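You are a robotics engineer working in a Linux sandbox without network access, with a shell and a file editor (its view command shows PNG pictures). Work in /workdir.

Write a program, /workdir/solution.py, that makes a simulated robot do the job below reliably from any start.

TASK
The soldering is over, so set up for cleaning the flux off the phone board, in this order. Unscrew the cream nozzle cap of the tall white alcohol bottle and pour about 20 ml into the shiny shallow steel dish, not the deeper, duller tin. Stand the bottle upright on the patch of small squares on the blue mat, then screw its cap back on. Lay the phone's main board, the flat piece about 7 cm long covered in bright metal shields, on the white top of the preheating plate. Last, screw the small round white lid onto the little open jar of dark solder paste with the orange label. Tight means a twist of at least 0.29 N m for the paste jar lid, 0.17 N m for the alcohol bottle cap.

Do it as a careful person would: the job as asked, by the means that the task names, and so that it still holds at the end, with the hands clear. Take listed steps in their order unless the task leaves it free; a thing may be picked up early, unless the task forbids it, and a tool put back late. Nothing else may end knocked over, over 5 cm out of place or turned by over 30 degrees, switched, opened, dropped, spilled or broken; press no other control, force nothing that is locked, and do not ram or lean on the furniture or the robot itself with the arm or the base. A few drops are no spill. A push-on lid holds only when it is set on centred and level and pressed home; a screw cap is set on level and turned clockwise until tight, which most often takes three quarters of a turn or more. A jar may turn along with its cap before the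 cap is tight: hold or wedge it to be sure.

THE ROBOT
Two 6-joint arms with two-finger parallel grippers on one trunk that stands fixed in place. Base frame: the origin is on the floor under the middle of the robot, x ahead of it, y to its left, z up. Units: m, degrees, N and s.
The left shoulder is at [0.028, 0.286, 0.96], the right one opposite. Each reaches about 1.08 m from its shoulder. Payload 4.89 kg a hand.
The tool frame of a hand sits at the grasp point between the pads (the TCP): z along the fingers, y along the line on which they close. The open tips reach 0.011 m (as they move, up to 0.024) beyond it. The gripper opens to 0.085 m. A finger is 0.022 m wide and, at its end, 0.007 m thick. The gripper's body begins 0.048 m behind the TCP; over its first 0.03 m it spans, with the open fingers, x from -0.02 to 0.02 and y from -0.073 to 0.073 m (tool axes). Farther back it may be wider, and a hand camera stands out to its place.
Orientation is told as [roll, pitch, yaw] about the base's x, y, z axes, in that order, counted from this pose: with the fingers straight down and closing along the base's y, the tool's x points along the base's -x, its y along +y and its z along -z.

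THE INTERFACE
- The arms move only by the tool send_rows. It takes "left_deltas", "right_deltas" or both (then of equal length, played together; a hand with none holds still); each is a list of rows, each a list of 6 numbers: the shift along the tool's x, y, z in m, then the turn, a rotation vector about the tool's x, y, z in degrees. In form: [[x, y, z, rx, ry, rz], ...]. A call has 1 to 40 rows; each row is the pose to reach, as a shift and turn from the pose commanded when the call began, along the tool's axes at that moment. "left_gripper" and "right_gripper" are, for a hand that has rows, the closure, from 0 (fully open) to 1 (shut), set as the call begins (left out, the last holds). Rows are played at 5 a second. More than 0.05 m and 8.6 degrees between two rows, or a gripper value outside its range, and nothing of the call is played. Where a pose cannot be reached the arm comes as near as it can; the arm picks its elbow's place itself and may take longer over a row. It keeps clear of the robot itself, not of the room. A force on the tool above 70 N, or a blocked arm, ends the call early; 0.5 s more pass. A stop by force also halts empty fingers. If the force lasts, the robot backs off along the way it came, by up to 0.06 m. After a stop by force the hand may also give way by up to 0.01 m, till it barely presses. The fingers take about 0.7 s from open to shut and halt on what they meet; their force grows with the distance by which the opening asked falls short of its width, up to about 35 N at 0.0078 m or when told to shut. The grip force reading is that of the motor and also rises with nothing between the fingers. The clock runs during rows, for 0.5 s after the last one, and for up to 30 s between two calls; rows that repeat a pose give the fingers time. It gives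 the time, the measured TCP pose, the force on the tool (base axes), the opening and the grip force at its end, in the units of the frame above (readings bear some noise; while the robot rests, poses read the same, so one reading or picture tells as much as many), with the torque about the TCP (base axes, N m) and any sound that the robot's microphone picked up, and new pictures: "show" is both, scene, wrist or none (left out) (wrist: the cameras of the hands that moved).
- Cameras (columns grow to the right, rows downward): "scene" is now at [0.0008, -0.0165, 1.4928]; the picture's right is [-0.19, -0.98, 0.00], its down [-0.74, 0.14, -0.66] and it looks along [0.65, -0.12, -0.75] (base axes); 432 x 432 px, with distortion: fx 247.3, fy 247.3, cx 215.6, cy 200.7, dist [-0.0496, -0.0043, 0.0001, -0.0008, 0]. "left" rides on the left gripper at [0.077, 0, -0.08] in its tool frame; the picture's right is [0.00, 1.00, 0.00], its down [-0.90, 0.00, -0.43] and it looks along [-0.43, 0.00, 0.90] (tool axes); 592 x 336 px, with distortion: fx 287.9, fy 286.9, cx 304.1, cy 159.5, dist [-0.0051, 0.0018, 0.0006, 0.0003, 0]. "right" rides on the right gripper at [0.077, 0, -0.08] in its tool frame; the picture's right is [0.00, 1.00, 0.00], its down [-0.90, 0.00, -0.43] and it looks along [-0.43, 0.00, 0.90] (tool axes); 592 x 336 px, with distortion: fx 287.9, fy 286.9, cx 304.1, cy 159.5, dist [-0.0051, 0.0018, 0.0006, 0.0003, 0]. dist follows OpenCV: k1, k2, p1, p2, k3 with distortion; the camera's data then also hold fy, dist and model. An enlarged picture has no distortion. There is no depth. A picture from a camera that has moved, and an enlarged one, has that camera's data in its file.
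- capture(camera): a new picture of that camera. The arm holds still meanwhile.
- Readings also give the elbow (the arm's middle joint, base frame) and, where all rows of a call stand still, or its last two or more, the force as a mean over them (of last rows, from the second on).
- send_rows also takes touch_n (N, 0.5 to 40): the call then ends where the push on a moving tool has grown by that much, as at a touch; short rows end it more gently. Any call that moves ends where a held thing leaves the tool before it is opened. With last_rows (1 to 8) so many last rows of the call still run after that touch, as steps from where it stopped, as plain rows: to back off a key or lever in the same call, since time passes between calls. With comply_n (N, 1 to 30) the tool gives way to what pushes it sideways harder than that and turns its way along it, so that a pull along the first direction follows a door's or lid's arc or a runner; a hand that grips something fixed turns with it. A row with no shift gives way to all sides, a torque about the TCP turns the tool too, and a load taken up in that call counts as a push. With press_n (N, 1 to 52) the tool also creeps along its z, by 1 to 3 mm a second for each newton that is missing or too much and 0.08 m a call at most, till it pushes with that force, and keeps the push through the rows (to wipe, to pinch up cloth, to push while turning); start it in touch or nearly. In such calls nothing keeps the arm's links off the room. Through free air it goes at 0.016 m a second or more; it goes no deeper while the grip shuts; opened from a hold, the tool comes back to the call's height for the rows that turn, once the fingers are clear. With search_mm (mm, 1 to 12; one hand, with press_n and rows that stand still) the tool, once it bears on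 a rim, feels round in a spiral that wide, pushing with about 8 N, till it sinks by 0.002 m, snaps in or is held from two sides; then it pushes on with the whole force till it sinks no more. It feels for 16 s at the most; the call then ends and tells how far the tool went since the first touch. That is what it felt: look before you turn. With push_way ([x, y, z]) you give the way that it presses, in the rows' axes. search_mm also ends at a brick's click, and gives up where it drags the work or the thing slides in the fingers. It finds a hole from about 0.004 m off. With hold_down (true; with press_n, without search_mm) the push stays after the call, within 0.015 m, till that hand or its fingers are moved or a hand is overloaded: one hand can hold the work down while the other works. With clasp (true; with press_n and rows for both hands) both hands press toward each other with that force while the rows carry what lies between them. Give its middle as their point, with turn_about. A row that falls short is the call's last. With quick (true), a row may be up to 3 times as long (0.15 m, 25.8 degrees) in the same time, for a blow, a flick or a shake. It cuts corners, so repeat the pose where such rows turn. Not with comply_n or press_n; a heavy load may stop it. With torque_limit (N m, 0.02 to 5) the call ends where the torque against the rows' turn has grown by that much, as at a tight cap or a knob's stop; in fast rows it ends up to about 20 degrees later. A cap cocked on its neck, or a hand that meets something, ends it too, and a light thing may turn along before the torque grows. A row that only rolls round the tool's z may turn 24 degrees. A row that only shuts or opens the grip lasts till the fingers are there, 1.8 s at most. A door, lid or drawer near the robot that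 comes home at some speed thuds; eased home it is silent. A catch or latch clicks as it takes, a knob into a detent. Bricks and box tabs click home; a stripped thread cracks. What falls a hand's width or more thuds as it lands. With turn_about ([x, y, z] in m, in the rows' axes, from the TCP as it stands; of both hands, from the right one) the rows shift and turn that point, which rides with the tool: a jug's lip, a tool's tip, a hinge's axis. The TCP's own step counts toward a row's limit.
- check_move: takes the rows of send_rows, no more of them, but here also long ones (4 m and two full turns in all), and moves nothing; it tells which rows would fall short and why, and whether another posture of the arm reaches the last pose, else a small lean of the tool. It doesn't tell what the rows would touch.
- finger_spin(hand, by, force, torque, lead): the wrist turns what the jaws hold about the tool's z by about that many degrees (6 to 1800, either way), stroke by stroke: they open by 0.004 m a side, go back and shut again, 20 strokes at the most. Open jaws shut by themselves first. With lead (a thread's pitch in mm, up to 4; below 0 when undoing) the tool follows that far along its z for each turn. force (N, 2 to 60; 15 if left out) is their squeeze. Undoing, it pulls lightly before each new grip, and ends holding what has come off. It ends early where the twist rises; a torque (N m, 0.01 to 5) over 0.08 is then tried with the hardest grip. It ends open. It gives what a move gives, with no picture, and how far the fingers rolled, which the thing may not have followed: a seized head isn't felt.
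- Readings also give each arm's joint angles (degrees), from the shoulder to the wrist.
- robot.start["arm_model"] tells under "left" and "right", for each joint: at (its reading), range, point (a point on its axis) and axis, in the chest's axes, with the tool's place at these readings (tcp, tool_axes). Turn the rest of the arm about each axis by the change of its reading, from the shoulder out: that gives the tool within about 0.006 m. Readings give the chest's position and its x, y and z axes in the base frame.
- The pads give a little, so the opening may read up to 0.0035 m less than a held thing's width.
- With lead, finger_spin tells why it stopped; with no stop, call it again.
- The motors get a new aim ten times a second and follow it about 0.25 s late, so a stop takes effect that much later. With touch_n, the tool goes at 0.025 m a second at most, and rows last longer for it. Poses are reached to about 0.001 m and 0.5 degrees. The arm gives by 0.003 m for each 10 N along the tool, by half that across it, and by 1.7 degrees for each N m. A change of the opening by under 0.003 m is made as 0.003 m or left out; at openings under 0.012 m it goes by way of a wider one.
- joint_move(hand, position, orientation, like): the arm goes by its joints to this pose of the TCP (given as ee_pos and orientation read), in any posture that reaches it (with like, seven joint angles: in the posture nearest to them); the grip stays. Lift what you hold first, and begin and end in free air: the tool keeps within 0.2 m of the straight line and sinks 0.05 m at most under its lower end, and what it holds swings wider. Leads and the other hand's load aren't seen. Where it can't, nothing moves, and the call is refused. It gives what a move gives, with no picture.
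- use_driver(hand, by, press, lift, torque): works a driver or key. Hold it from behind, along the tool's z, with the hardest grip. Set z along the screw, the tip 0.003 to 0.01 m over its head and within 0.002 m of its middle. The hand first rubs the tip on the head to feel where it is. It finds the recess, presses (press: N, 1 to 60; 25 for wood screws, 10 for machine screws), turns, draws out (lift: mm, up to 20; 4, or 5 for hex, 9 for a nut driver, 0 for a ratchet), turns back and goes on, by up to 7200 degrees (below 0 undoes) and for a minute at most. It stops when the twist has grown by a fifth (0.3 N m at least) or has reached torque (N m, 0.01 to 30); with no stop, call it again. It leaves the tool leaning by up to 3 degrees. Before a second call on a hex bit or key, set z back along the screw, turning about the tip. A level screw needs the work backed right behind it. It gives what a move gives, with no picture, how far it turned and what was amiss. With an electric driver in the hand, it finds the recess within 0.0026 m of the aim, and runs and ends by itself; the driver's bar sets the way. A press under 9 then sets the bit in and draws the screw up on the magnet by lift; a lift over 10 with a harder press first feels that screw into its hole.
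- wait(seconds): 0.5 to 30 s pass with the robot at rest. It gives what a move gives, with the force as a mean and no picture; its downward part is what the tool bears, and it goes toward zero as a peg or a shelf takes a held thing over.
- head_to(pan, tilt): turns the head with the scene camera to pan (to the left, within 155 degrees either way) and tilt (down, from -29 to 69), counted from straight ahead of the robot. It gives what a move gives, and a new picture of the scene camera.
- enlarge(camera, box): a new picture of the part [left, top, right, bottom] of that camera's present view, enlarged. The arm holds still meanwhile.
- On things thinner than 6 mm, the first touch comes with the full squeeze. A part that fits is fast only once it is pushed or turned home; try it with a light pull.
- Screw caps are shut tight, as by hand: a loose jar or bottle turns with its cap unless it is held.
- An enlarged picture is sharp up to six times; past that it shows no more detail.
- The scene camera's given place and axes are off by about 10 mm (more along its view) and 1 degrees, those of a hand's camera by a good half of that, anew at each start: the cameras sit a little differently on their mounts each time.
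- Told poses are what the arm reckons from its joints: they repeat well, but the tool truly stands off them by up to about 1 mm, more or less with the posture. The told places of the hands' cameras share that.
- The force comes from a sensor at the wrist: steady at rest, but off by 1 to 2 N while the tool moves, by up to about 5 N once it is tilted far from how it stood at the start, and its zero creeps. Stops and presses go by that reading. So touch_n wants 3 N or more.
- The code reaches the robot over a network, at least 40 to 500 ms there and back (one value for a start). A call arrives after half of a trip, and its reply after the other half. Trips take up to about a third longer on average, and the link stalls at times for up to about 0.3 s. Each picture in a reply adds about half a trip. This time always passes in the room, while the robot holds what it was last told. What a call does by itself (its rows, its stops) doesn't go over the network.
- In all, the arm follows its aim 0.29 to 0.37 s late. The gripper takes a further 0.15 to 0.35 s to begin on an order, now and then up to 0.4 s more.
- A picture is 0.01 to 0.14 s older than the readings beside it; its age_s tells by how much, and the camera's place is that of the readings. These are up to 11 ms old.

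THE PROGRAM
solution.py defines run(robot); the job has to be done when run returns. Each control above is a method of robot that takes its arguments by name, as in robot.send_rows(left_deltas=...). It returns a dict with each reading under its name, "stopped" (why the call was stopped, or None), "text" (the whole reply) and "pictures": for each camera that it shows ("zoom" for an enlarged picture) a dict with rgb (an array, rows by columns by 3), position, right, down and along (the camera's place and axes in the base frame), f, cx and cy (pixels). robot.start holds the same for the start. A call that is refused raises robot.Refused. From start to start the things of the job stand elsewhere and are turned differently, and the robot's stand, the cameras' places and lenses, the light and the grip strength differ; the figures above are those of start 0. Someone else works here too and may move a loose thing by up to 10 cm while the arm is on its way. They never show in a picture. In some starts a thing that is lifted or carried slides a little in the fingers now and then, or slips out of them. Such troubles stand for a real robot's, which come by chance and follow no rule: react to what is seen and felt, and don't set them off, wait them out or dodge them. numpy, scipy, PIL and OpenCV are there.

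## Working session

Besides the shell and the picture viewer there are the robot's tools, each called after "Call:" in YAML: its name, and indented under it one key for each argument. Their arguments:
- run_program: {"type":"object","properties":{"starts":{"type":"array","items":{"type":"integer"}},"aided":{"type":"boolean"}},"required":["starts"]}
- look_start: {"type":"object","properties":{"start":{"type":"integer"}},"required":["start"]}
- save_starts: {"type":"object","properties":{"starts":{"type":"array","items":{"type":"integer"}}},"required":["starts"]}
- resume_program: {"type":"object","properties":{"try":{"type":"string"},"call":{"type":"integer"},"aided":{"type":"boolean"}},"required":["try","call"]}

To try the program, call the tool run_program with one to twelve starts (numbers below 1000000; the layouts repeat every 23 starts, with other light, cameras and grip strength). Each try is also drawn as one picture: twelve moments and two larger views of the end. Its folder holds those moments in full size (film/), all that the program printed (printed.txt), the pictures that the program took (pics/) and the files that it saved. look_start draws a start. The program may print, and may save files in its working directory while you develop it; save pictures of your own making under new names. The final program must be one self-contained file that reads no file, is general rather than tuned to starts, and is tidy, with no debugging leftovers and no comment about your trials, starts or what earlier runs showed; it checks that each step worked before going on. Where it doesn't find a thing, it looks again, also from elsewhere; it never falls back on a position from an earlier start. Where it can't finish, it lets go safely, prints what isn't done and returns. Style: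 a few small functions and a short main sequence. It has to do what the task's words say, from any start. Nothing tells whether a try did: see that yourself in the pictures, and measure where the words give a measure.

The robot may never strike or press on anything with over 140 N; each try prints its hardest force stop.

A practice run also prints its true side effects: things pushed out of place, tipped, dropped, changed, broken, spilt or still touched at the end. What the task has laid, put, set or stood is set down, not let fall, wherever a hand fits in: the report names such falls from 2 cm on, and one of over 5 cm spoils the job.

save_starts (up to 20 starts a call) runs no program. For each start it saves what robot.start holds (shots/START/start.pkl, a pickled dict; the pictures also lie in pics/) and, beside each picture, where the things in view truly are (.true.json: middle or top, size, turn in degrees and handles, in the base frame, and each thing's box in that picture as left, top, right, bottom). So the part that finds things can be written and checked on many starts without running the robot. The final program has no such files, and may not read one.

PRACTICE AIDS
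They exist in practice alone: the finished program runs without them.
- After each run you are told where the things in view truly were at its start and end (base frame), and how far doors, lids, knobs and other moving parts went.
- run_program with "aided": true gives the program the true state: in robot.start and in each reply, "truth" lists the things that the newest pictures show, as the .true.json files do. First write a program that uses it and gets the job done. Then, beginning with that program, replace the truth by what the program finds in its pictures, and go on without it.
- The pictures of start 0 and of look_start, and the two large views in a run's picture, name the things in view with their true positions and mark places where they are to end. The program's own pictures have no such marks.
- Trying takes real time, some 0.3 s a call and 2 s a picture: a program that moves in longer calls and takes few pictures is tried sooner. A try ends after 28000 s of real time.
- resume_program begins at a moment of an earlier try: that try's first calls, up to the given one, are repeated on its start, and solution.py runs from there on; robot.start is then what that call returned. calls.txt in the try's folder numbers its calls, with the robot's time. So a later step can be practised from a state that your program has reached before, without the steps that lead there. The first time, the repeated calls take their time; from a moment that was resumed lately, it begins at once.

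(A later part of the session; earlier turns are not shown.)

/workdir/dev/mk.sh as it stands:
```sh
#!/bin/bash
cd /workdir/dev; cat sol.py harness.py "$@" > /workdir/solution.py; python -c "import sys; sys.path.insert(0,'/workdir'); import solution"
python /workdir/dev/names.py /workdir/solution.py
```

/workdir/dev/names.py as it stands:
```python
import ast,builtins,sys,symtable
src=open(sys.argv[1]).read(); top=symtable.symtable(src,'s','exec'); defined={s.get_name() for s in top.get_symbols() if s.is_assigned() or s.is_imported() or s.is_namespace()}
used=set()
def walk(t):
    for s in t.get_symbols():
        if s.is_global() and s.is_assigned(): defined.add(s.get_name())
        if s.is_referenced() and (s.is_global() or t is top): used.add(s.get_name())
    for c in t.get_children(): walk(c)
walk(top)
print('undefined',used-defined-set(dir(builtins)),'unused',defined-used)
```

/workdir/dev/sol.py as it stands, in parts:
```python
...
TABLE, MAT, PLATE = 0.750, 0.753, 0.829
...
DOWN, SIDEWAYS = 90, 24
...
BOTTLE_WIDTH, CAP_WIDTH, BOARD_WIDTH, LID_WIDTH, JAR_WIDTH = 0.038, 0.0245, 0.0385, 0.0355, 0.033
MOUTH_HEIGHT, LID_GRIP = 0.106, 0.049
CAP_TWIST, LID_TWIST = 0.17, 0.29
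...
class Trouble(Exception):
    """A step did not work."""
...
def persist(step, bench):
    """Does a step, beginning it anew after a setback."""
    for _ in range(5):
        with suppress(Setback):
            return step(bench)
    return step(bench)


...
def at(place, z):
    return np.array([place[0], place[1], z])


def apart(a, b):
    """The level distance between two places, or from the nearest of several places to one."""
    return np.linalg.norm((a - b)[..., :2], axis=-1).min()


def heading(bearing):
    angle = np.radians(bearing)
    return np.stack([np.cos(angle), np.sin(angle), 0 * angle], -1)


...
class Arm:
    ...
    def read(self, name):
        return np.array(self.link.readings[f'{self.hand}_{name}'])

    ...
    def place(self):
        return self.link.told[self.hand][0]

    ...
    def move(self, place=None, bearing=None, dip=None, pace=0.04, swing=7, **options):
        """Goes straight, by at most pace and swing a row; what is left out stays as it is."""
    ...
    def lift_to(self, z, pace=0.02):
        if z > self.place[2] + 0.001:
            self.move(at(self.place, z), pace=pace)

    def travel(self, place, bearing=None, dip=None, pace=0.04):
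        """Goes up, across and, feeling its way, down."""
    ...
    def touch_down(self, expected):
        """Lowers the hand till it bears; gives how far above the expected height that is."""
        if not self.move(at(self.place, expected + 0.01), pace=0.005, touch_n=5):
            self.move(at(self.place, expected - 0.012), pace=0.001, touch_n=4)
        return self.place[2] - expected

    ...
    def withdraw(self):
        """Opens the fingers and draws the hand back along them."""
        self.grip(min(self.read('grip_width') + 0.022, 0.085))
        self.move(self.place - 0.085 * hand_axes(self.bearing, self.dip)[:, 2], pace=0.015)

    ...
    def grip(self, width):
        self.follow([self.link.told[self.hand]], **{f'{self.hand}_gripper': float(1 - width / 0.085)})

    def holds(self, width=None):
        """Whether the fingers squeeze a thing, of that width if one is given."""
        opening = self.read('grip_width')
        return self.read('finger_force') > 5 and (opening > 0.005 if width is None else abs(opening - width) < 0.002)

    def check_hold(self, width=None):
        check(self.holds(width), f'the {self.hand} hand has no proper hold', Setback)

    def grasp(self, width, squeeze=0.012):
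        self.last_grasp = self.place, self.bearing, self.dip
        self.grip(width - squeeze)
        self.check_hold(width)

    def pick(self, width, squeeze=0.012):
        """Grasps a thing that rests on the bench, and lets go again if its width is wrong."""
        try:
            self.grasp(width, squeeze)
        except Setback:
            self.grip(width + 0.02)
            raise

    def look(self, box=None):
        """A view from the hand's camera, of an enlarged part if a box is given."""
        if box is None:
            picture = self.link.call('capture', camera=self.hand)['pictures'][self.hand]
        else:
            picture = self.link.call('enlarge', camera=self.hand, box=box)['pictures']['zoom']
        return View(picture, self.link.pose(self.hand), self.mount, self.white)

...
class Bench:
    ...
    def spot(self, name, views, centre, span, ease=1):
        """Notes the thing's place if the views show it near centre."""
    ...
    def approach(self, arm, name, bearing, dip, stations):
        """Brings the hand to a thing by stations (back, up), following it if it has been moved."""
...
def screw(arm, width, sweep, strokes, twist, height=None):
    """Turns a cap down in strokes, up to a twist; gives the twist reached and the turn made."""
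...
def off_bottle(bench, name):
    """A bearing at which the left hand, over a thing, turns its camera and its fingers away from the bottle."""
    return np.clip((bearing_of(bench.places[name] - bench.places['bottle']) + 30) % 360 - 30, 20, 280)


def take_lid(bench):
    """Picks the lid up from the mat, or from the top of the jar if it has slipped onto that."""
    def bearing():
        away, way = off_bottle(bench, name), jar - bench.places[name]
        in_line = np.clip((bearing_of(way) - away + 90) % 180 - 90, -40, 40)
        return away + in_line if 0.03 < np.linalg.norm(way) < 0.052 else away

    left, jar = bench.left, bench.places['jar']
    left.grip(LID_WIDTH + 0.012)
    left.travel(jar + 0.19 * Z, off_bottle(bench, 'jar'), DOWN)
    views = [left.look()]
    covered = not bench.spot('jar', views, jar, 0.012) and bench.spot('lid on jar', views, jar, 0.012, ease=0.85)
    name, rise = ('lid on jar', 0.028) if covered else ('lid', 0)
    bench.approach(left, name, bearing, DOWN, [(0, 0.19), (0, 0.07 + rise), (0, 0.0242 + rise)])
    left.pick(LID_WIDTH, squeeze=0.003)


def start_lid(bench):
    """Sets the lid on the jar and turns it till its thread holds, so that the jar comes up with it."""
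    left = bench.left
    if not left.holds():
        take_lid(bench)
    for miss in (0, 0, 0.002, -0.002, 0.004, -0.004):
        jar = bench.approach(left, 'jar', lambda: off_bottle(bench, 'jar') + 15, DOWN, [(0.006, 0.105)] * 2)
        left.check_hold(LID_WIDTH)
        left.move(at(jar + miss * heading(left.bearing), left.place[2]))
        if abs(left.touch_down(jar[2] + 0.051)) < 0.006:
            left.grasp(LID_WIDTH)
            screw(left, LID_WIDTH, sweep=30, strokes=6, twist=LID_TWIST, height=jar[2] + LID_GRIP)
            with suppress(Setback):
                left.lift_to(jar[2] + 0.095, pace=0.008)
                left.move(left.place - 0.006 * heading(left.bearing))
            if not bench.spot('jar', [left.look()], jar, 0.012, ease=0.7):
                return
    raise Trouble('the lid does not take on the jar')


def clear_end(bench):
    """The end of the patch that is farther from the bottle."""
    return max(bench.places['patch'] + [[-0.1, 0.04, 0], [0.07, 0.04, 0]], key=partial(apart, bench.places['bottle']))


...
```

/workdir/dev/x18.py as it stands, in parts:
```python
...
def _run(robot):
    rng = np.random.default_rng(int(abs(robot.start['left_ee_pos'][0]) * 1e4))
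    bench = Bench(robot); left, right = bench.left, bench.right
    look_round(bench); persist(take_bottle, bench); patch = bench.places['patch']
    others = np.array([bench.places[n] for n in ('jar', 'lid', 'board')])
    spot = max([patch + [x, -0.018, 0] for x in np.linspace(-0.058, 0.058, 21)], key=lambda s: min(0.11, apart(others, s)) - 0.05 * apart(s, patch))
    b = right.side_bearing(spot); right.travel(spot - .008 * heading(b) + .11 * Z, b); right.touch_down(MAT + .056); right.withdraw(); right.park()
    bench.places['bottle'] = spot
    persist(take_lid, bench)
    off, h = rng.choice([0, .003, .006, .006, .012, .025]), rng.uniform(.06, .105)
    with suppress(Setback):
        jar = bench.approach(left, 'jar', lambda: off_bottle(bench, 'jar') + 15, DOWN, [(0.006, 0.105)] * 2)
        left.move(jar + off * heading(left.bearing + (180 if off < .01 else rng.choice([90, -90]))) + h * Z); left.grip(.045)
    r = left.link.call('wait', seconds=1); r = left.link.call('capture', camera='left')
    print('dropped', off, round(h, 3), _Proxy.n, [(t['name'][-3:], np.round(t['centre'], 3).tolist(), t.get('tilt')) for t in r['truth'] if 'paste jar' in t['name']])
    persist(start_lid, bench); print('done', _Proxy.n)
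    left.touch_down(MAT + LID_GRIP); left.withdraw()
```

Call:
run_program:
  starts: [224,208,209,210,213,215,218,223,228,229]
  aided: true

```text
start 224: the program ran to its end; ended at 158 s after 105 calls; force stops 0; side effects: none; picture: runs/060_start224/film.png
truly, at the start (base frame, m): alcohol bottle middle [0.42, -0.054, 0.803], turned -41.0 degrees; steel dipping dish middle [0.614, -0.037, 0.764], turned 88.0 degrees; mat screw grid top [0.499, 0.124, 0.753], turned -90.0 degrees; phone main board middle [0.45, -0.13, 0.751], turned 49.0 degrees; preheating plate top top [0.755, -0.11, 0.829], turned -90.0 degrees; solder paste jar middle [0.576, 0.109, 0.768], turned 141.0 degrees; alcohol bottle cap middle [0.42, -0.054, 0.865], turned -41.0 degrees; tweezers arm middle [0.627, 0.261, 0.757], turned to -0.0 degrees (shut 0.0, open 3.0); purple screwdriver middle [0.621, 0.253, 0.757], turned 2.0 degrees; marker pen cap middle [0.603, 0.272, 0.757], turned -1.0 degrees; marker pen middle [0.603, 0.222, 0.757], turned -1.0 degrees; tweezers middle [0.627, 0.268, 0.754], turned -177.0 degrees; iron stand middle [0.685, 0.215, 0.772], turned -90.0 degrees; vibration motor middle [0.581, 0.307, 0.754], turned -90.0 degrees; solder mask vial middle [0.622, 0.358, 0.759], turned 1.0 degrees; opened phone middle [0.529, 0.268, 0.757], turned -91.0 degrees
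truly, at the end (base frame, m): alcohol bottle middle [0.442, 0.104, 0.806], turned -41.0 degrees; steel dipping dish middle [0.614, -0.037, 0.764], turned 88.0 degrees; mat screw grid top [0.499, 0.124, 0.753], turned -90.0 degrees; phone main board middle [0.45, -0.13, 0.751], turned 49.0 degrees; preheating plate top top [0.755, -0.11, 0.829], turned -90.0 degrees; solder paste jar middle [0.576, 0.109, 0.768], turned 141.0 degrees; alcohol bottle cap middle [0.442, 0.104, 0.868], turned -41.0 degrees; paste jar lid middle [0.562, 0.126, 0.771], turned -137.0 degrees; plastic pry pick middle [0.445, 0.25, 0.753], turned -90.0 degrees; stencil case middle [0.412, 0.25, 0.754], turned -90.0 degrees; phone battery middle [0.517, 0.27, 0.76], turned -91.0 degrees; opened phone middle [0.529, 0.268, 0.757], turned -91.0 degrees; marker pen middle [0.603, 0.222, 0.757], turned -1.0 degrees; flux syringe middle [0.462, 0.328, 0.762], turned 118.0 degrees; grey screwdriver middle [0.429, 0.343, 0.761], turned 125.0 degrees; purple screwdriver middle [0.621, 0.253, 0.757], turned 2.0 degrees
truly, parts that move: tweezers arm turns from 0 (shut) to 3 (open) degrees: -0 at the start, -0 to -0 on the way, -0 at the end; plate temperature dial turns from 0 (shut) to 270 (open) degrees: 0 at the start, 0 to 0 on the way, 0 at the end; preheating plate switch turns from 0 (shut) to 44 (open) degrees: -0 at the start, -0 to -0 on the way, -0 at the end
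dropped 0.025 0.096 84 [('jar', [0.576, 0.109, 0.768], 0), ('lid', [0.562, 0.126, 0.771], 100)]
EXC Trouble('the lid is not to be seen') ['persist:48', 'start_lid:933', 'take_lid:925', 'approach:566', 'find:548', 'check:41']

start 208: the program ran to its end; ended at 193 s after 123 calls; force stops 0; side effects: none; picture: runs/060_start208/film.png
truly, at the start (base frame, m): alcohol bottle middle [0.499, -0.096, 0.803], turned 145.0 degrees; steel dipping dish middle [0.618, -0.066, 0.764], turned 57.0 degrees; mat screw grid top [0.549, 0.124, 0.753], turned -90.0 degrees; phone main board middle [0.548, -0.175, 0.751], turned -141.0 degrees; preheating plate top top [0.805, -0.11, 0.829], turned -90.0 degrees; solder paste jar middle [0.427, 0.158, 0.769], turned 32.0 degrees; alcohol bottle cap middle [0.499, -0.096, 0.865], turned 145.0 degrees; scrap tin middle [0.655, -0.21, 0.768], turned -90.0 degrees; scrap shield middle [0.643, -0.203, 0.755], turned -120.0 degrees; scrap shield middle [0.655, -0.224, 0.755], turned 0.0 degrees; marker pen cap middle [0.653, 0.272, 0.757], turned -1.0 degrees; vibration motor middle [0.631, 0.307, 0.754], turned -90.0 degrees; scrap shield middle [0.667, -0.203, 0.755], turned 120.0 degrees; preheating plate switch middle [0.717, -0.19, 0.775], turned to -0.0 degrees (shut 0.0, open 44.0); proximity sensor middle [0.634, 0.337, 0.754], turned -90.0 degrees; solder mask vial middle [0.672, 0.358, 0.759], turned 1.0 degrees
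truly, at the end (base frame, m): alcohol bottle middle [0.594, 0.107, 0.806], turned 156.0 degrees; steel dipping dish middle [0.618, -0.066, 0.764], turned 57.0 degrees; mat screw grid top [0.549, 0.124, 0.753], turned -90.0 degrees; phone main board middle [0.548, -0.175, 0.751], turned -141.0 degrees; preheating plate top top [0.805, -0.11, 0.829], turned -90.0 degrees; solder paste jar middle [0.427, 0.158, 0.769], turned 32.0 degrees; paste jar lid middle [0.476, 0.154, 0.757], turned -157.0 degrees; stencil case middle [0.462, 0.25, 0.754], turned -90.0 degrees; plastic pry pick middle [0.495, 0.25, 0.753], turned -90.0 degrees; phone battery middle [0.567, 0.27, 0.76], turned -91.0 degrees; earpiece speaker middle [0.504, 0.298, 0.754], turned -89.0 degrees; opened phone middle [0.579, 0.268, 0.757], turned -91.0 degrees; alcohol bottle cap middle [0.594, 0.107, 0.868], turned 156.0 degrees; grey screwdriver middle [0.479, 0.343, 0.761], turned 125.0 degrees; iron stand middle [0.735, 0.215, 0.772], turned -90.0 degrees; toothbrush middle [0.475, 0.417, 0.758], turned 129.0 degrees
truly, parts that move: preheating plate switch turns from 0 (shut) to 44 (open) degrees: -0 at the start, -0 to -0 on the way, -0 at the end; plate temperature dial turns from 0 (shut) to 270 (open) degrees: 0 at the start, 0 to 0 on the way, 0 at the end; tweezers arm turns from 0 (shut) to 3 (open) degrees: -0 at the start, -0 to -0 on the way, -0 at the end
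dropped 0.003 0.085 84 [('jar', [0.427, 0.158, 0.769], 3), ('lid', [0.476, 0.154, 0.757], 180)]
EXC Trouble('the hand could not get to the lid') ['persist:48', 'start_lid:933', 'take_lid:925', 'approach:571']

start 209: the program ran to its end; ended at 170 s after 115 calls; force stops 0; side effects: paste jar was pushed out of place; paste jar/cap is still touched; picture: runs/060_start209/film.png
truly, at the start (base frame, m): alcohol bottle middle [0.453, -0.032, 0.803], turned 75.0 degrees; steel dipping dish middle [0.646, -0.078, 0.764], turned 130.0 degrees; mat screw grid top [0.549, 0.124, 0.753], turned -90.0 degrees; phone main board middle [0.575, 0.013, 0.751], turned 175.0 degrees; preheating plate top top [0.805, -0.11, 0.829], turned -90.0 degrees; solder paste jar middle [0.459, 0.108, 0.768], turned 164.0 degrees; paste jar lid middle [0.52, 0.19, 0.757], turned -90.0 degrees; phone battery middle [0.567, 0.27, 0.76], turned -91.0 degrees; plastic pry pick middle [0.495, 0.25, 0.753], turned -90.0 degrees; opened phone middle [0.579, 0.268, 0.757], turned -91.0 degrees; stencil case middle [0.462, 0.25, 0.754], turned -90.0 degrees; alcohol bottle cap middle [0.453, -0.032, 0.865], turned 75.0 degrees; earpiece speaker middle [0.504, 0.298, 0.754], turned -89.0 degrees; flux syringe cap middle [0.479, 0.31, 0.762], turned 118.0 degrees; flux syringe middle [0.512, 0.328, 0.762], turned 118.0 degrees; marker pen middle [0.653, 0.222, 0.757], turned -1.0 degrees
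truly, at the end (base frame, m): alcohol bottle middle [0.606, 0.105, 0.806], turned 77.0 degrees; steel dipping dish middle [0.646, -0.078, 0.764], turned 130.0 degrees; mat screw grid top [0.549, 0.124, 0.753], turned -90.0 degrees; phone main board middle [0.575, 0.013, 0.751], turned 175.0 degrees; preheating plate top top [0.805, -0.11, 0.829], turned -90.0 degrees; solder paste jar middle [0.464, 0.049, 0.983], turned 179.0 degrees; paste jar lid middle [0.464, 0.048, 1.0], turned -20.0 degrees; alcohol bottle cap middle [0.606, 0.105, 0.868], turned 77.0 degrees; stencil case middle [0.462, 0.25, 0.754], turned -90.0 degrees; plastic pry pick middle [0.495, 0.25, 0.753], turned -90.0 degrees; scrap shield middle [0.655, -0.224, 0.755], turned 0.0 degrees; scrap tin middle [0.655, -0.21, 0.768], turned -90.0 degrees; scrap shield middle [0.643, -0.203, 0.755], turned -120.0 degrees; phone battery middle [0.567, 0.27, 0.76], turned -91.0 degrees; opened phone middle [0.579, 0.268, 0.757], turned -91.0 degrees; marker pen middle [0.653, 0.222, 0.757], turned -1.0 degrees
truly, parts that move: plate temperature dial turns from 0 (shut) to 270 (open) degrees: 0 at the start, 0 to 0 on the way, 0 at the end; preheating plate switch turns from 0 (shut) to 44 (open) degrees: -0 at the start, -0 to -0 on the way, -0 at the end; tweezers arm turns from 0 (shut) to 3 (open) degrees: -0 at the start, -0 to -0 on the way, -0 at the end
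dropped 0.0 0.101 84 [('jar', [0.459, 0.108, 0.768], 0), ('lid', [0.459, 0.108, 0.785], 0)]
EXC Trouble('the jar is not to be seen') ['persist:48', 'start_lid:935', 'approach:566', 'find:548', 'check:41']

start 210: the program ran to its end; ended at 190 s after 137 calls; force stops 0; side effects: none; picture: runs/060_start210/film.png
truly, at the start (base frame, m): alcohol bottle middle [0.635, -0.011, 0.803], turned 0.0 degrees; steel dipping dish middle [0.629, 0.08, 0.764], turned -127.0 degrees; mat screw grid top [0.549, 0.174, 0.753], turned -90.0 degrees; phone main board middle [0.475, -0.062, 0.751], turned 124.0 degrees; preheating plate top top [0.805, -0.06, 0.829], turned -90.0 degrees; solder paste jar middle [0.425, 0.165, 0.769], turned 52.0 degrees; phone battery middle [0.567, 0.32, 0.76], turned -91.0 degrees; paste jar lid middle [0.52, 0.24, 0.757], turned -90.0 degrees; opened phone middle [0.579, 0.318, 0.757], turned -91.0 degrees; plastic pry pick middle [0.495, 0.3, 0.753], turned -90.0 degrees; earpiece speaker middle [0.504, 0.348, 0.754], turned -89.0 degrees; flux syringe cap middle [0.479, 0.36, 0.762], turned 118.0 degrees; flux syringe middle [0.512, 0.378, 0.762], turned 118.0 degrees; stencil case middle [0.462, 0.3, 0.754], turned -90.0 degrees; grey screwdriver middle [0.479, 0.393, 0.761], turned 125.0 degrees; marker pen middle [0.653, 0.272, 0.757], turned -1.0 degrees
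truly, at the end (base frame, m): alcohol bottle middle [0.592, 0.156, 0.806], turned 15.0 degrees; steel dipping dish middle [0.629, 0.08, 0.764], turned -127.0 degrees; mat screw grid top [0.549, 0.174, 0.753], turned -90.0 degrees; phone main board middle [0.475, -0.062, 0.751], turned 124.0 degrees; preheating plate top top [0.805, -0.06, 0.829], turned -90.0 degrees; solder paste jar middle [0.425, 0.165, 0.769], turned 52.0 degrees; solder mask vial middle [0.672, 0.408, 0.759], turned 1.0 degrees; solder mask vial cap middle [0.672, 0.418, 0.759], turned 1.0 degrees; boot lead middle [0.669, 0.408, 0.759], turned -91.0 degrees; proximity sensor middle [0.634, 0.387, 0.754], turned -90.0 degrees; coin motor middle [0.616, 0.405, 0.754], turned -90.0 degrees; rear camera middle [0.615, 0.425, 0.755], turned -90.0 degrees; small shield can middle [0.632, 0.439, 0.754], turned -90.0 degrees; vibration motor middle [0.631, 0.357, 0.754], turned -90.0 degrees; shield plate middle [0.657, 0.453, 0.754], turned -90.0 degrees; dark sim tray middle [0.602, 0.435, 0.756], turned -90.0 degrees
truly, parts that move: plate temperature dial turns from 0 (shut) to 270 (open) degrees: 0 at the start, 0 to 0 on the way, 0 at the end; preheating plate switch turns from 0 (shut) to 44 (open) degrees: -0 at the start, -0 to -0 on the way, -0 at the end; tweezers arm turns from 0 (shut) to 3 (open) degrees: -0 at the start, -0 to -0 on the way, -0 at the end; iron temperature dial turns from 0 (shut) to 270 (open) degrees: 180 at the start, 180 to 180 on the way, 180 at the end; soldering station switch turns from 0 (shut) to 44 (open) degrees: -0 at the start, -0 to -0 on the way, -0 at the end; focus knob turns from -300 (shut) to 300 (open) degrees: -0.2 at the start, -0.2 to -0.2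 on the way, -0.2 at the end
dropped 0.025 0.063 84 [('jar', [0.425, 0.165, 0.769], 3), ('lid', [0.444, 0.107, 0.756], 172)]
EXC Trouble('the lid is not to be seen') ['persist:48', 'start_lid:933', 'take_lid:925', 'approach:566', 'find:548', 'check:41']

start 213: the program ran to its end; ended at 190 s after 115 calls; force stops 0; side effects: paste jar was pushed out of place; paste jar/cap is still touched; picture: runs/060_start213/film.png
truly, at the start (base frame, m): alcohol bottle middle [0.53, 0.085, 0.803], turned 5.0 degrees; steel dipping dish middle [0.639, 0.078, 0.764], turned -107.0 degrees; mat screw grid top [0.549, 0.174, 0.753], turned -90.0 degrees; phone main board middle [0.589, -0.022, 0.751], turned 110.0 degrees; preheating plate top top [0.805, -0.06, 0.829], turned -90.0 degrees; solder paste jar middle [0.537, 0.187, 0.768], turned -155.0 degrees; phone battery middle [0.567, 0.32, 0.76], turned -91.0 degrees; marker pen cap middle [0.653, 0.322, 0.757], turned -1.0 degrees; opened phone middle [0.579, 0.318, 0.757], turned -91.0 degrees; marker pen middle [0.653, 0.272, 0.757], turned -1.0 degrees; purple screwdriver middle [0.671, 0.303, 0.757], turned 2.0 degrees; vibration motor middle [0.631, 0.357, 0.754], turned -90.0 degrees; tweezers arm middle [0.677, 0.311, 0.757], turned to -0.0 degrees (shut 0.0, open 3.0); alcohol bottle cap middle [0.53, 0.085, 0.865], turned 5.0 degrees; tweezers middle [0.677, 0.318, 0.754], turned -177.0 degrees; flex cable middle [0.583, 0.389, 0.755], turned -90.0 degrees
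truly, at the end (base frame, m): alcohol bottle middle [0.607, 0.159, 0.806], turned 9.0 degrees; steel dipping dish middle [0.639, 0.078, 0.764], turned -107.0 degrees; mat screw grid top [0.549, 0.174, 0.753], turned -90.0 degrees; phone main board middle [0.589, -0.022, 0.751], turned 110.0 degrees; preheating plate top top [0.805, -0.06, 0.829], turned -90.0 degrees; solder paste jar middle [0.541, 0.127, 0.983], turned -141.0 degrees; paste jar lid middle [0.541, 0.127, 0.999], turned -44.0 degrees; alcohol bottle cap middle [0.607, 0.159, 0.868], turned 9.0 degrees; marker pen middle [0.653, 0.272, 0.757], turned -1.0 degrees; plastic pry pick middle [0.495, 0.3, 0.753], turned -90.0 degrees; phone battery middle [0.567, 0.32, 0.76], turned -91.0 degrees; opened phone middle [0.579, 0.318, 0.757], turned -91.0 degrees; stencil case middle [0.462, 0.3, 0.754], turned -90.0 degrees; iron stand middle [0.735, 0.265, 0.772], turned -90.0 degrees; marker pen cap middle [0.653, 0.322, 0.757], turned -1.0 degrees; earpiece speaker middle [0.504, 0.348, 0.754], turned -89.0 degrees
truly, parts that move: tweezers arm turns from 0 (shut) to 3 (open) degrees: -0 at the start, -0 to -0 on the way, -0 at the end; plate temperature dial turns from 0 (shut) to 270 (open) degrees: 0 at the start, 0 to 0 on the way, 0 at the end; preheating plate switch turns from 0 (shut) to 44 (open) degrees: -0 at the start, -0 to -0 on the way, -0 at the end
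dropped 0.0 0.098 84 [('jar', [0.537, 0.187, 0.768], 0), ('lid', [0.537, 0.187, 0.785], 0)]
EXC Trouble('the jar is not to be seen') ['persist:48', 'start_lid:935', 'approach:566', 'find:548', 'check:41']

start 215: the program ran to its end; ended at 148 s after 105 calls; force stops 0; side effects: none; picture: runs/060_start215/film.png
truly, at the start (base frame, m): alcohol bottle middle [0.465, -0.048, 0.803], turned 159.0 degrees; steel dipping dish middle [0.548, -0.143, 0.764], turned -130.0 degrees; mat screw grid top [0.549, 0.174, 0.753], turned -90.0 degrees; phone main board middle [0.426, -0.119, 0.751], turned 132.0 degrees; preheating plate top top [0.805, -0.06, 0.829], turned -90.0 degrees; solder paste jar middle [0.44, 0.156, 0.768], turned 5.0 degrees; alcohol bottle cap middle [0.465, -0.048, 0.865], turned 159.0 degrees; tweezers arm middle [0.677, 0.311, 0.757], turned to -0.0 degrees (shut 0.0, open 3.0); marker pen middle [0.653, 0.272, 0.757], turned -1.0 degrees; purple screwdriver middle [0.671, 0.303, 0.757], turned 2.0 degrees; iron stand middle [0.735, 0.265, 0.772], turned -90.0 degrees; marker pen cap middle [0.653, 0.322, 0.757], turned -1.0 degrees; tweezers middle [0.677, 0.318, 0.754], turned -177.0 degrees; vibration motor middle [0.631, 0.357, 0.754], turned -90.0 degrees; opened phone middle [0.579, 0.318, 0.757], turned -91.0 degrees; phone battery middle [0.567, 0.32, 0.76], turned -91.0 degrees
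truly, at the end (base frame, m): alcohol bottle middle [0.599, 0.154, 0.806], turned 167.0 degrees; steel dipping dish middle [0.548, -0.143, 0.764], turned -130.0 degrees; mat screw grid top [0.549, 0.174, 0.753], turned -90.0 degrees; phone main board middle [0.426, -0.119, 0.751], turned 132.0 degrees; preheating plate top top [0.805, -0.06, 0.829], turned -90.0 degrees; solder paste jar middle [0.44, 0.156, 0.768], turned 5.0 degrees; alcohol bottle cap middle [0.599, 0.154, 0.868], turned 167.0 degrees; paste jar lid middle [0.457, 0.099, 0.755], turned 63.0 degrees; plastic pry pick middle [0.495, 0.3, 0.753], turned -90.0 degrees; stencil case middle [0.462, 0.3, 0.754], turned -90.0 degrees; phone battery middle [0.567, 0.32, 0.76], turned -91.0 degrees; opened phone middle [0.579, 0.318, 0.757], turned -91.0 degrees; marker pen middle [0.653, 0.272, 0.757], turned -1.0 degrees; flux syringe middle [0.512, 0.378, 0.762], turned 118.0 degrees; marker pen cap middle [0.653, 0.322, 0.757], turned -1.0 degrees; purple screwdriver middle [0.671, 0.303, 0.757], turned 2.0 degrees
truly, parts that move: tweezers arm turns from 0 (shut) to 3 (open) degrees: -0 at the start, -0 to -0 on the way, -0 at the end; plate temperature dial turns from 0 (shut) to 270 (open) degrees: 0 at the start, 0 to 0 on the way, 0 at the end; preheating plate switch turns from 0 (shut) to 44 (open) degrees: -0 at the start, -0 to -0 on the way, -0 at the end
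dropped 0.025 0.065 84 [('jar', [0.44, 0.156, 0.768], 0), ('lid', [0.457, 0.099, 0.755], 174)]
EXC Trouble('the lid is not to be seen') ['persist:48', 'start_lid:933', 'take_lid:925', 'approach:566', 'find:548', 'check:41']

start 218: the program ran to its end; ended at 219 s after 149 calls; force stops 0; side effects: none; picture: runs/060_start218/film.png
truly, at the start (base frame, m): alcohol bottle middle [0.498, -0.178, 0.803], turned 121.0 degrees; steel dipping dish middle [0.66, -0.07, 0.764], turned 79.0 degrees; mat screw grid top [0.549, 0.124, 0.753], turned -90.0 degrees; phone main board middle [0.572, -0.192, 0.751], turned 62.0 degrees; preheating plate top top [0.805, -0.11, 0.829], turned -90.0 degrees; solder paste jar middle [0.426, 0.127, 0.769], turned 35.0 degrees; alcohol bottle cap middle [0.498, -0.178, 0.865], turned 121.0 degrees; paste jar lid middle [0.52, 0.19, 0.757], turned -90.0 degrees; phone battery middle [0.567, 0.27, 0.76], turned -91.0 degrees; plastic pry pick middle [0.495, 0.25, 0.753], turned -90.0 degrees; scrap tin middle [0.655, -0.21, 0.768], turned -90.0 degrees; opened phone middle [0.579, 0.268, 0.757], turned -91.0 degrees; stencil case middle [0.462, 0.25, 0.754], turned -90.0 degrees; flux syringe cap middle [0.479, 0.31, 0.762], turned 118.0 degrees; earpiece speaker middle [0.504, 0.298, 0.754], turned -89.0 degrees; scrap shield middle [0.655, -0.224, 0.755], turned 0.0 degrees
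truly, at the end (base frame, m): steel dipping dish middle [0.66, -0.07, 0.764], turned 79.0 degrees; phone main board middle [0.572, -0.192, 0.751], turned 62.0 degrees; preheating plate top top [0.805, -0.11, 0.829], turned -90.0 degrees; solder paste jar middle [0.426, 0.127, 0.769], turned 35.0 degrees; paste jar lid middle [0.433, 0.081, 0.757], turned 61.0 degrees; stencil case middle [0.462, 0.25, 0.754], turned -90.0 degrees; opened phone middle [0.579, 0.268, 0.757], turned -91.0 degrees; grey screwdriver middle [0.479, 0.343, 0.761], turned 125.0 degrees; flux syringe middle [0.512, 0.328, 0.762], turned 118.0 degrees; iron stand middle [0.735, 0.215, 0.772], turned -90.0 degrees; toothbrush middle [0.475, 0.417, 0.758], turned 129.0 degrees; preheating plate cord middle [0.781, 0.056, 0.766]; scrap tin middle [0.655, -0.21, 0.768], turned -90.0 degrees; scrap shield middle [0.643, -0.203, 0.755], turned -120.0 degrees; plate temperature dial middle [0.72, -0.134, 0.779], turned to 0.0 degrees (shut 0.0, open 270.0); scrap shield middle [0.667, -0.203, 0.755], turned 120.0 degrees
truly, parts that move: plate temperature dial turns from 0 (shut) to 270 (open) degrees: 0 at the start, 0 to 0 on the way, 0 at the end; preheating plate switch turns from 0 (shut) to 44 (open) degrees: -0 at the start, -0 to -0 on the way, -0 at the end; tweezers arm turns from 0 (shut) to 3 (open) degrees: -0 at the start, -0 to -0 on the way, -0 at the end
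dropped 0.012 0.081 84 [('jar', [0.426, 0.127, 0.769], 3), ('lid', [0.433, 0.081, 0.757], 180)]
EXC Trouble('the hand could not get to the lid') ['persist:48', 'start_lid:933', 'take_lid:925', 'approach:571']

start 223: the program ran to its end; ended at 249 s after 163 calls; force stops 0; side effects: none; picture: runs/060_start223/film.png
truly, at the start (base frame, m): alcohol bottle middle [0.54, 0.014, 0.803], turned -165.0 degrees; steel dipping dish middle [0.62, 0.029, 0.764], turned 76.0 degrees; mat screw grid top [0.549, 0.174, 0.753], turned -90.0 degrees; phone main board middle [0.45, 0.062, 0.751], turned 61.0 degrees; preheating plate top top [0.805, -0.06, 0.829], turned -90.0 degrees; solder paste jar middle [0.593, 0.179, 0.768], turned -56.0 degrees; alcohol bottle cap middle [0.54, 0.014, 0.865], turned -165.0 degrees; paste jar lid middle [0.52, 0.24, 0.757], turned -90.0 degrees; phone battery middle [0.567, 0.32, 0.76], turned -91.0 degrees; plastic pry pick middle [0.495, 0.3, 0.753], turned -90.0 degrees; opened phone middle [0.579, 0.318, 0.757], turned -91.0 degrees; flux syringe cap middle [0.479, 0.36, 0.762], turned 118.0 degrees; stencil case middle [0.462, 0.3, 0.754], turned -90.0 degrees; earpiece speaker middle [0.504, 0.348, 0.754], turned -89.0 degrees; flux syringe middle [0.512, 0.378, 0.762], turned 118.0 degrees; grey screwdriver middle [0.479, 0.393, 0.761], turned 125.0 degrees
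truly, at the end (base frame, m): alcohol bottle middle [0.493, 0.156, 0.806], turned -151.0 degrees; steel dipping dish middle [0.62, 0.029, 0.764], turned 76.0 degrees; phone main board middle [0.45, 0.062, 0.751], turned 61.0 degrees; preheating plate top top [0.805, -0.06, 0.829], turned -90.0 degrees; solder paste jar middle [0.588, 0.179, 0.768], turned -163.0 degrees; alcohol bottle cap middle [0.493, 0.156, 0.868], turned -151.0 degrees; paste jar lid middle [0.588, 0.179, 0.784], turned 96.0 degrees; marker pen middle [0.653, 0.272, 0.757], turned -1.0 degrees; opened phone middle [0.579, 0.318, 0.757], turned -91.0 degrees; phone battery middle [0.567, 0.32, 0.76], turned -91.0 degrees; plastic pry pick middle [0.495, 0.3, 0.753], turned -90.0 degrees; marker pen cap middle [0.653, 0.322, 0.757], turned -1.0 degrees; purple screwdriver middle [0.671, 0.303, 0.757], turned 2.0 degrees; iron stand middle [0.735, 0.265, 0.772], turned -90.0 degrees; stencil case middle [0.462, 0.3, 0.754], turned -90.0 degrees; vibration motor middle [0.631, 0.357, 0.754], turned -90.0 degrees
truly, parts that move: plate temperature dial turns from 0 (shut) to 270 (open) degrees: 0 at the start, 0 to 0 on the way, 0 at the end; preheating plate switch turns from 0 (shut) to 44 (open) degrees: -0 at the start, -0 to -0 on the way, -0 at the end; tweezers arm turns from 0 (shut) to 3 (open) degrees: -0 at the start, -0 to -0 on the way, -0 at the end
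dropped 0.003 0.088 84 [('jar', [0.593, 0.179, 0.768], 0), ('lid', [0.585, 0.179, 0.786], 18)]
done 158

start 228: the program ran to its end; ended at 237 s after 126 calls; force stops 0; side effects: none; picture: runs/060_start228/film.png
truly, at the start (base frame, m): alcohol bottle middle [0.519, -0.133, 0.803], turned -39.0 degrees; steel dipping dish middle [0.68, 0.01, 0.764], turned -10.0 degrees; mat screw grid top [0.599, 0.174, 0.753], turned -90.0 degrees; phone main board middle [0.585, -0.137, 0.751], turned 166.0 degrees; preheating plate top top [0.855, -0.06, 0.829], turned -90.0 degrees; solder paste jar middle [0.654, 0.229, 0.768], turned -141.0 degrees; alcohol bottle cap middle [0.519, -0.133, 0.865], turned -39.0 degrees; phone battery middle [0.617, 0.32, 0.76], turned -91.0 degrees; flux syringe middle [0.562, 0.378, 0.762], turned 118.0 degrees; opened phone middle [0.629, 0.318, 0.757], turned -91.0 degrees; flux syringe cap middle [0.529, 0.36, 0.762], turned 118.0 degrees; earpiece speaker middle [0.554, 0.348, 0.754], turned -89.0 degrees; scrap tin middle [0.705, -0.16, 0.768], turned -90.0 degrees; plastic pry pick middle [0.545, 0.3, 0.753], turned -90.0 degrees; scrap shield middle [0.705, -0.174, 0.755], turned 0.0 degrees; flex cable middle [0.633, 0.389, 0.755], turned -90.0 degrees
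truly, at the end (base frame, m): alcohol bottle middle [0.598, 0.158, 0.806], turned -19.0 degrees; steel dipping dish middle [0.68, 0.01, 0.764], turned -10.0 degrees; mat screw grid top [0.599, 0.174, 0.753], turned -90.0 degrees; phone main board middle [0.585, -0.137, 0.751], turned 166.0 degrees; preheating plate top top [0.855, -0.06, 0.829], turned -90.0 degrees; solder paste jar middle [0.628, 0.245, 0.768], turned -142.0 degrees; paste jar lid middle [0.639, 0.182, 0.757], turned 110.0 degrees; alcohol bottle cap middle [0.598, 0.158, 0.868], turned -19.0 degrees; marker pen middle [0.703, 0.272, 0.757], turned -1.0 degrees; opened phone middle [0.629, 0.318, 0.757], turned -91.0 degrees; phone battery middle [0.617, 0.32, 0.76], turned -91.0 degrees; plastic pry pick middle [0.545, 0.3, 0.753], turned -90.0 degrees; iron stand middle [0.785, 0.265, 0.772], turned -90.0 degrees; stencil case middle [0.512, 0.3, 0.754], turned -90.0 degrees; preheating plate cord middle [0.831, 0.106, 0.766]; flex cable middle [0.633, 0.389, 0.755], turned -90.0 degrees
truly, parts that move: plate temperature dial turns from 0 (shut) to 270 (open) degrees: 0 at the start, 0 to 0 on the way, 0 at the end; preheating plate switch turns from 0 (shut) to 44 (open) degrees: -0 at the start, -0 to -0 on the way, -0 at the end; tweezers arm turns from 0 (shut) to 3 (open) degrees: -0 at the start, -0 to -0 on the way, -0 at the end
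dropped 0.006 0.063 84 [('jar', [0.654, 0.229, 0.768], 0), ('lid', [0.639, 0.182, 0.757], 180)]
EXC Trouble('the hand could not get to the lid') ['persist:48', 'start_lid:933', 'take_lid:925', 'approach:571']

start 229: the program ran to its end; ended at 221 s after 123 calls; force stops 0; side effects: none; picture: runs/060_start229/film.png
truly, at the start (base frame, m): alcohol bottle middle [0.461, -0.159, 0.803], turned 68.0 degrees; steel dipping dish middle [0.641, 0.016, 0.764], turned -156.0 degrees; mat screw grid top [0.549, 0.124, 0.753], turned -90.0 degrees; phone main board middle [0.452, -0.003, 0.751], turned -152.0 degrees; preheating plate top top [0.805, -0.11, 0.829], turned -90.0 degrees; solder paste jar middle [0.617, 0.123, 0.768], turned -82.0 degrees; tweezers arm middle [0.677, 0.261, 0.757], turned to -0.0 degrees (shut 0.0, open 3.0); purple screwdriver middle [0.671, 0.253, 0.757], turned 2.0 degrees; marker pen cap middle [0.653, 0.272, 0.757], turned -1.0 degrees; tweezers middle [0.677, 0.268, 0.754], turned -177.0 degrees; solder mask vial middle [0.672, 0.358, 0.759], turned 1.0 degrees; iron stand middle [0.735, 0.215, 0.772], turned -90.0 degrees; boot lead middle [0.669, 0.358, 0.759], turned -91.0 degrees; solder mask vial cap middle [0.672, 0.368, 0.759], turned 1.0 degrees; vibration motor middle [0.631, 0.307, 0.754], turned -90.0 degrees; alcohol bottle cap middle [0.461, -0.159, 0.865], turned 68.0 degrees
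truly, at the end (base frame, m): alcohol bottle middle [0.493, 0.103, 0.806], turned 73.0 degrees; steel dipping dish middle [0.641, 0.016, 0.764], turned -156.0 degrees; mat screw grid top [0.549, 0.124, 0.753], turned -90.0 degrees; phone main board middle [0.452, -0.003, 0.751], turned -152.0 degrees; preheating plate top top [0.805, -0.11, 0.829], turned -90.0 degrees; solder paste jar middle [0.617, 0.123, 0.768], turned -82.0 degrees; paste jar lid middle [0.577, 0.09, 0.757], turned 32.0 degrees; alcohol bottle cap middle [0.493, 0.103, 0.868], turned 73.0 degrees; opened phone middle [0.579, 0.268, 0.757], turned -91.0 degrees; phone battery middle [0.567, 0.27, 0.76], turned -91.0 degrees; plastic pry pick middle [0.495, 0.25, 0.753], turned -90.0 degrees; iron stand middle [0.735, 0.215, 0.772], turned -90.0 degrees; stencil case middle [0.462, 0.25, 0.754], turned -90.0 degrees; preheating plate cord middle [0.781, 0.056, 0.766]; flux syringe middle [0.512, 0.328, 0.762], turned 118.0 degrees; flex cable middle [0.583, 0.339, 0.755], turned -90.0 degrees
truly, parts that move: tweezers arm turns from 0 (shut) to 3 (open) degrees: -0 at the start, -0 to -0 on the way, -0 at the end; plate temperature dial turns from 0 (shut) to 270 (open) degrees: 0 at the start, 0 to 0 on the way, 0 at the end; preheating plate switch turns from 0 (shut) to 44 (open) degrees: -0 at the start, -0 to -0 on the way, -0 at the end
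dropped 0.006 0.096 84 [('jar', [0.617, 0.123, 0.768], 0), ('lid', [0.577, 0.09, 0.757], 180)]
EXC Trouble('the hand could not get to the lid') ['persist:48', 'start_lid:933', 'take_lid:925', 'approach:571']
```

```bash
cd /workdir/dev; python - <<'E'
s=open('sol.py').read()
old=s[s.index('def take_lid(bench):'):s.index('def clear_end(bench):')]
new='''def take_lid(bench):
    """Takes hold of the lid on the mat, or on top of the jar if it has slipped onto that."""
    left, jar = bench.left, bench.places['jar']
    left.grip(LID_WIDTH + 0.012)
    left.travel(jar + 0.19 * Z, off_bottle(bench, 'jar'), DOWN)
    views = [left.look()]
    covered = not bench.spot('jar', views, jar, 0.012) and bench.spot('lid on jar', views, jar, 0.012, ease=0.85)
    name, turn, rise = ('lid on jar', 15, 0.028) if covered else ('lid', 0, 0)
    bench.approach(left, name, lambda: off_bottle(bench, name) + turn, DOWN,
                   [(0, 0.19), (0, 0.07 + rise), (0, 0.0242 + rise)])
    left.pick(LID_WIDTH, squeeze=0.003)


def thread_lid(bench):
    """Turns the lid on the jar and lifts it; true if the jar comes up with it."""
    left, jar = bench.left, bench.places['jar']
    left.grasp(LID_WIDTH)
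    screw(left, LID_WIDTH, sweep=30, strokes=6, twist=LID_TWIST, height=jar[2] + LID_GRIP)
    with suppress(Setback):
        left.lift_to(jar[2] + 0.095, pace=0.008)
        left.move(left.place - 0.006 * heading(left.bearing))
    return not bench.spot('jar', [left.look()], jar, 0.012, ease=0.7)


def start_lid(bench):
    """Sets the lid on the jar and turns it till its thread holds."""
    left = bench.left
    if not left.holds():
        take_lid(bench)
        if apart(left.place, bench.places['jar']) < 0.005 and thread_lid(bench):
            return
    for miss in (0, 0, 0.002, -0.002, 0.004, -0.004):
        jar = bench.approach(left, 'jar', lambda: off_bottle(bench, 'jar') + 15, DOWN, [(0.006, 0.105)] * 2)
        left.check_hold(LID_WIDTH)
        left.move(at(jar + miss * heading(left.bearing), left.place[2]))
        if abs(left.touch_down(jar[2] + 0.051)) < 0.006 and thread_lid(bench):
            return
    raise Trouble('the lid does not take on the jar')


'''
open('sol.py','w').write(s.replace(old,new))
h=open('x18.py').read()
h=h.replace("rng.choice([0, .003, .006, .006, .012, .025]), rng.uniform(.06, .105)","0, rng.uniform(.056, .085)")
h=h.replace("    left.touch_down(MAT + LID_GRIP); left.withdraw()\n","    for step in (hold_jar, tighten_lid, stand_jar): persist(step, bench)\n")
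open('x18.py','w').write(h)
E
./mk.sh x18.py; awk 'length>120' sol.py
```

```text
undefined set() unused set()
```

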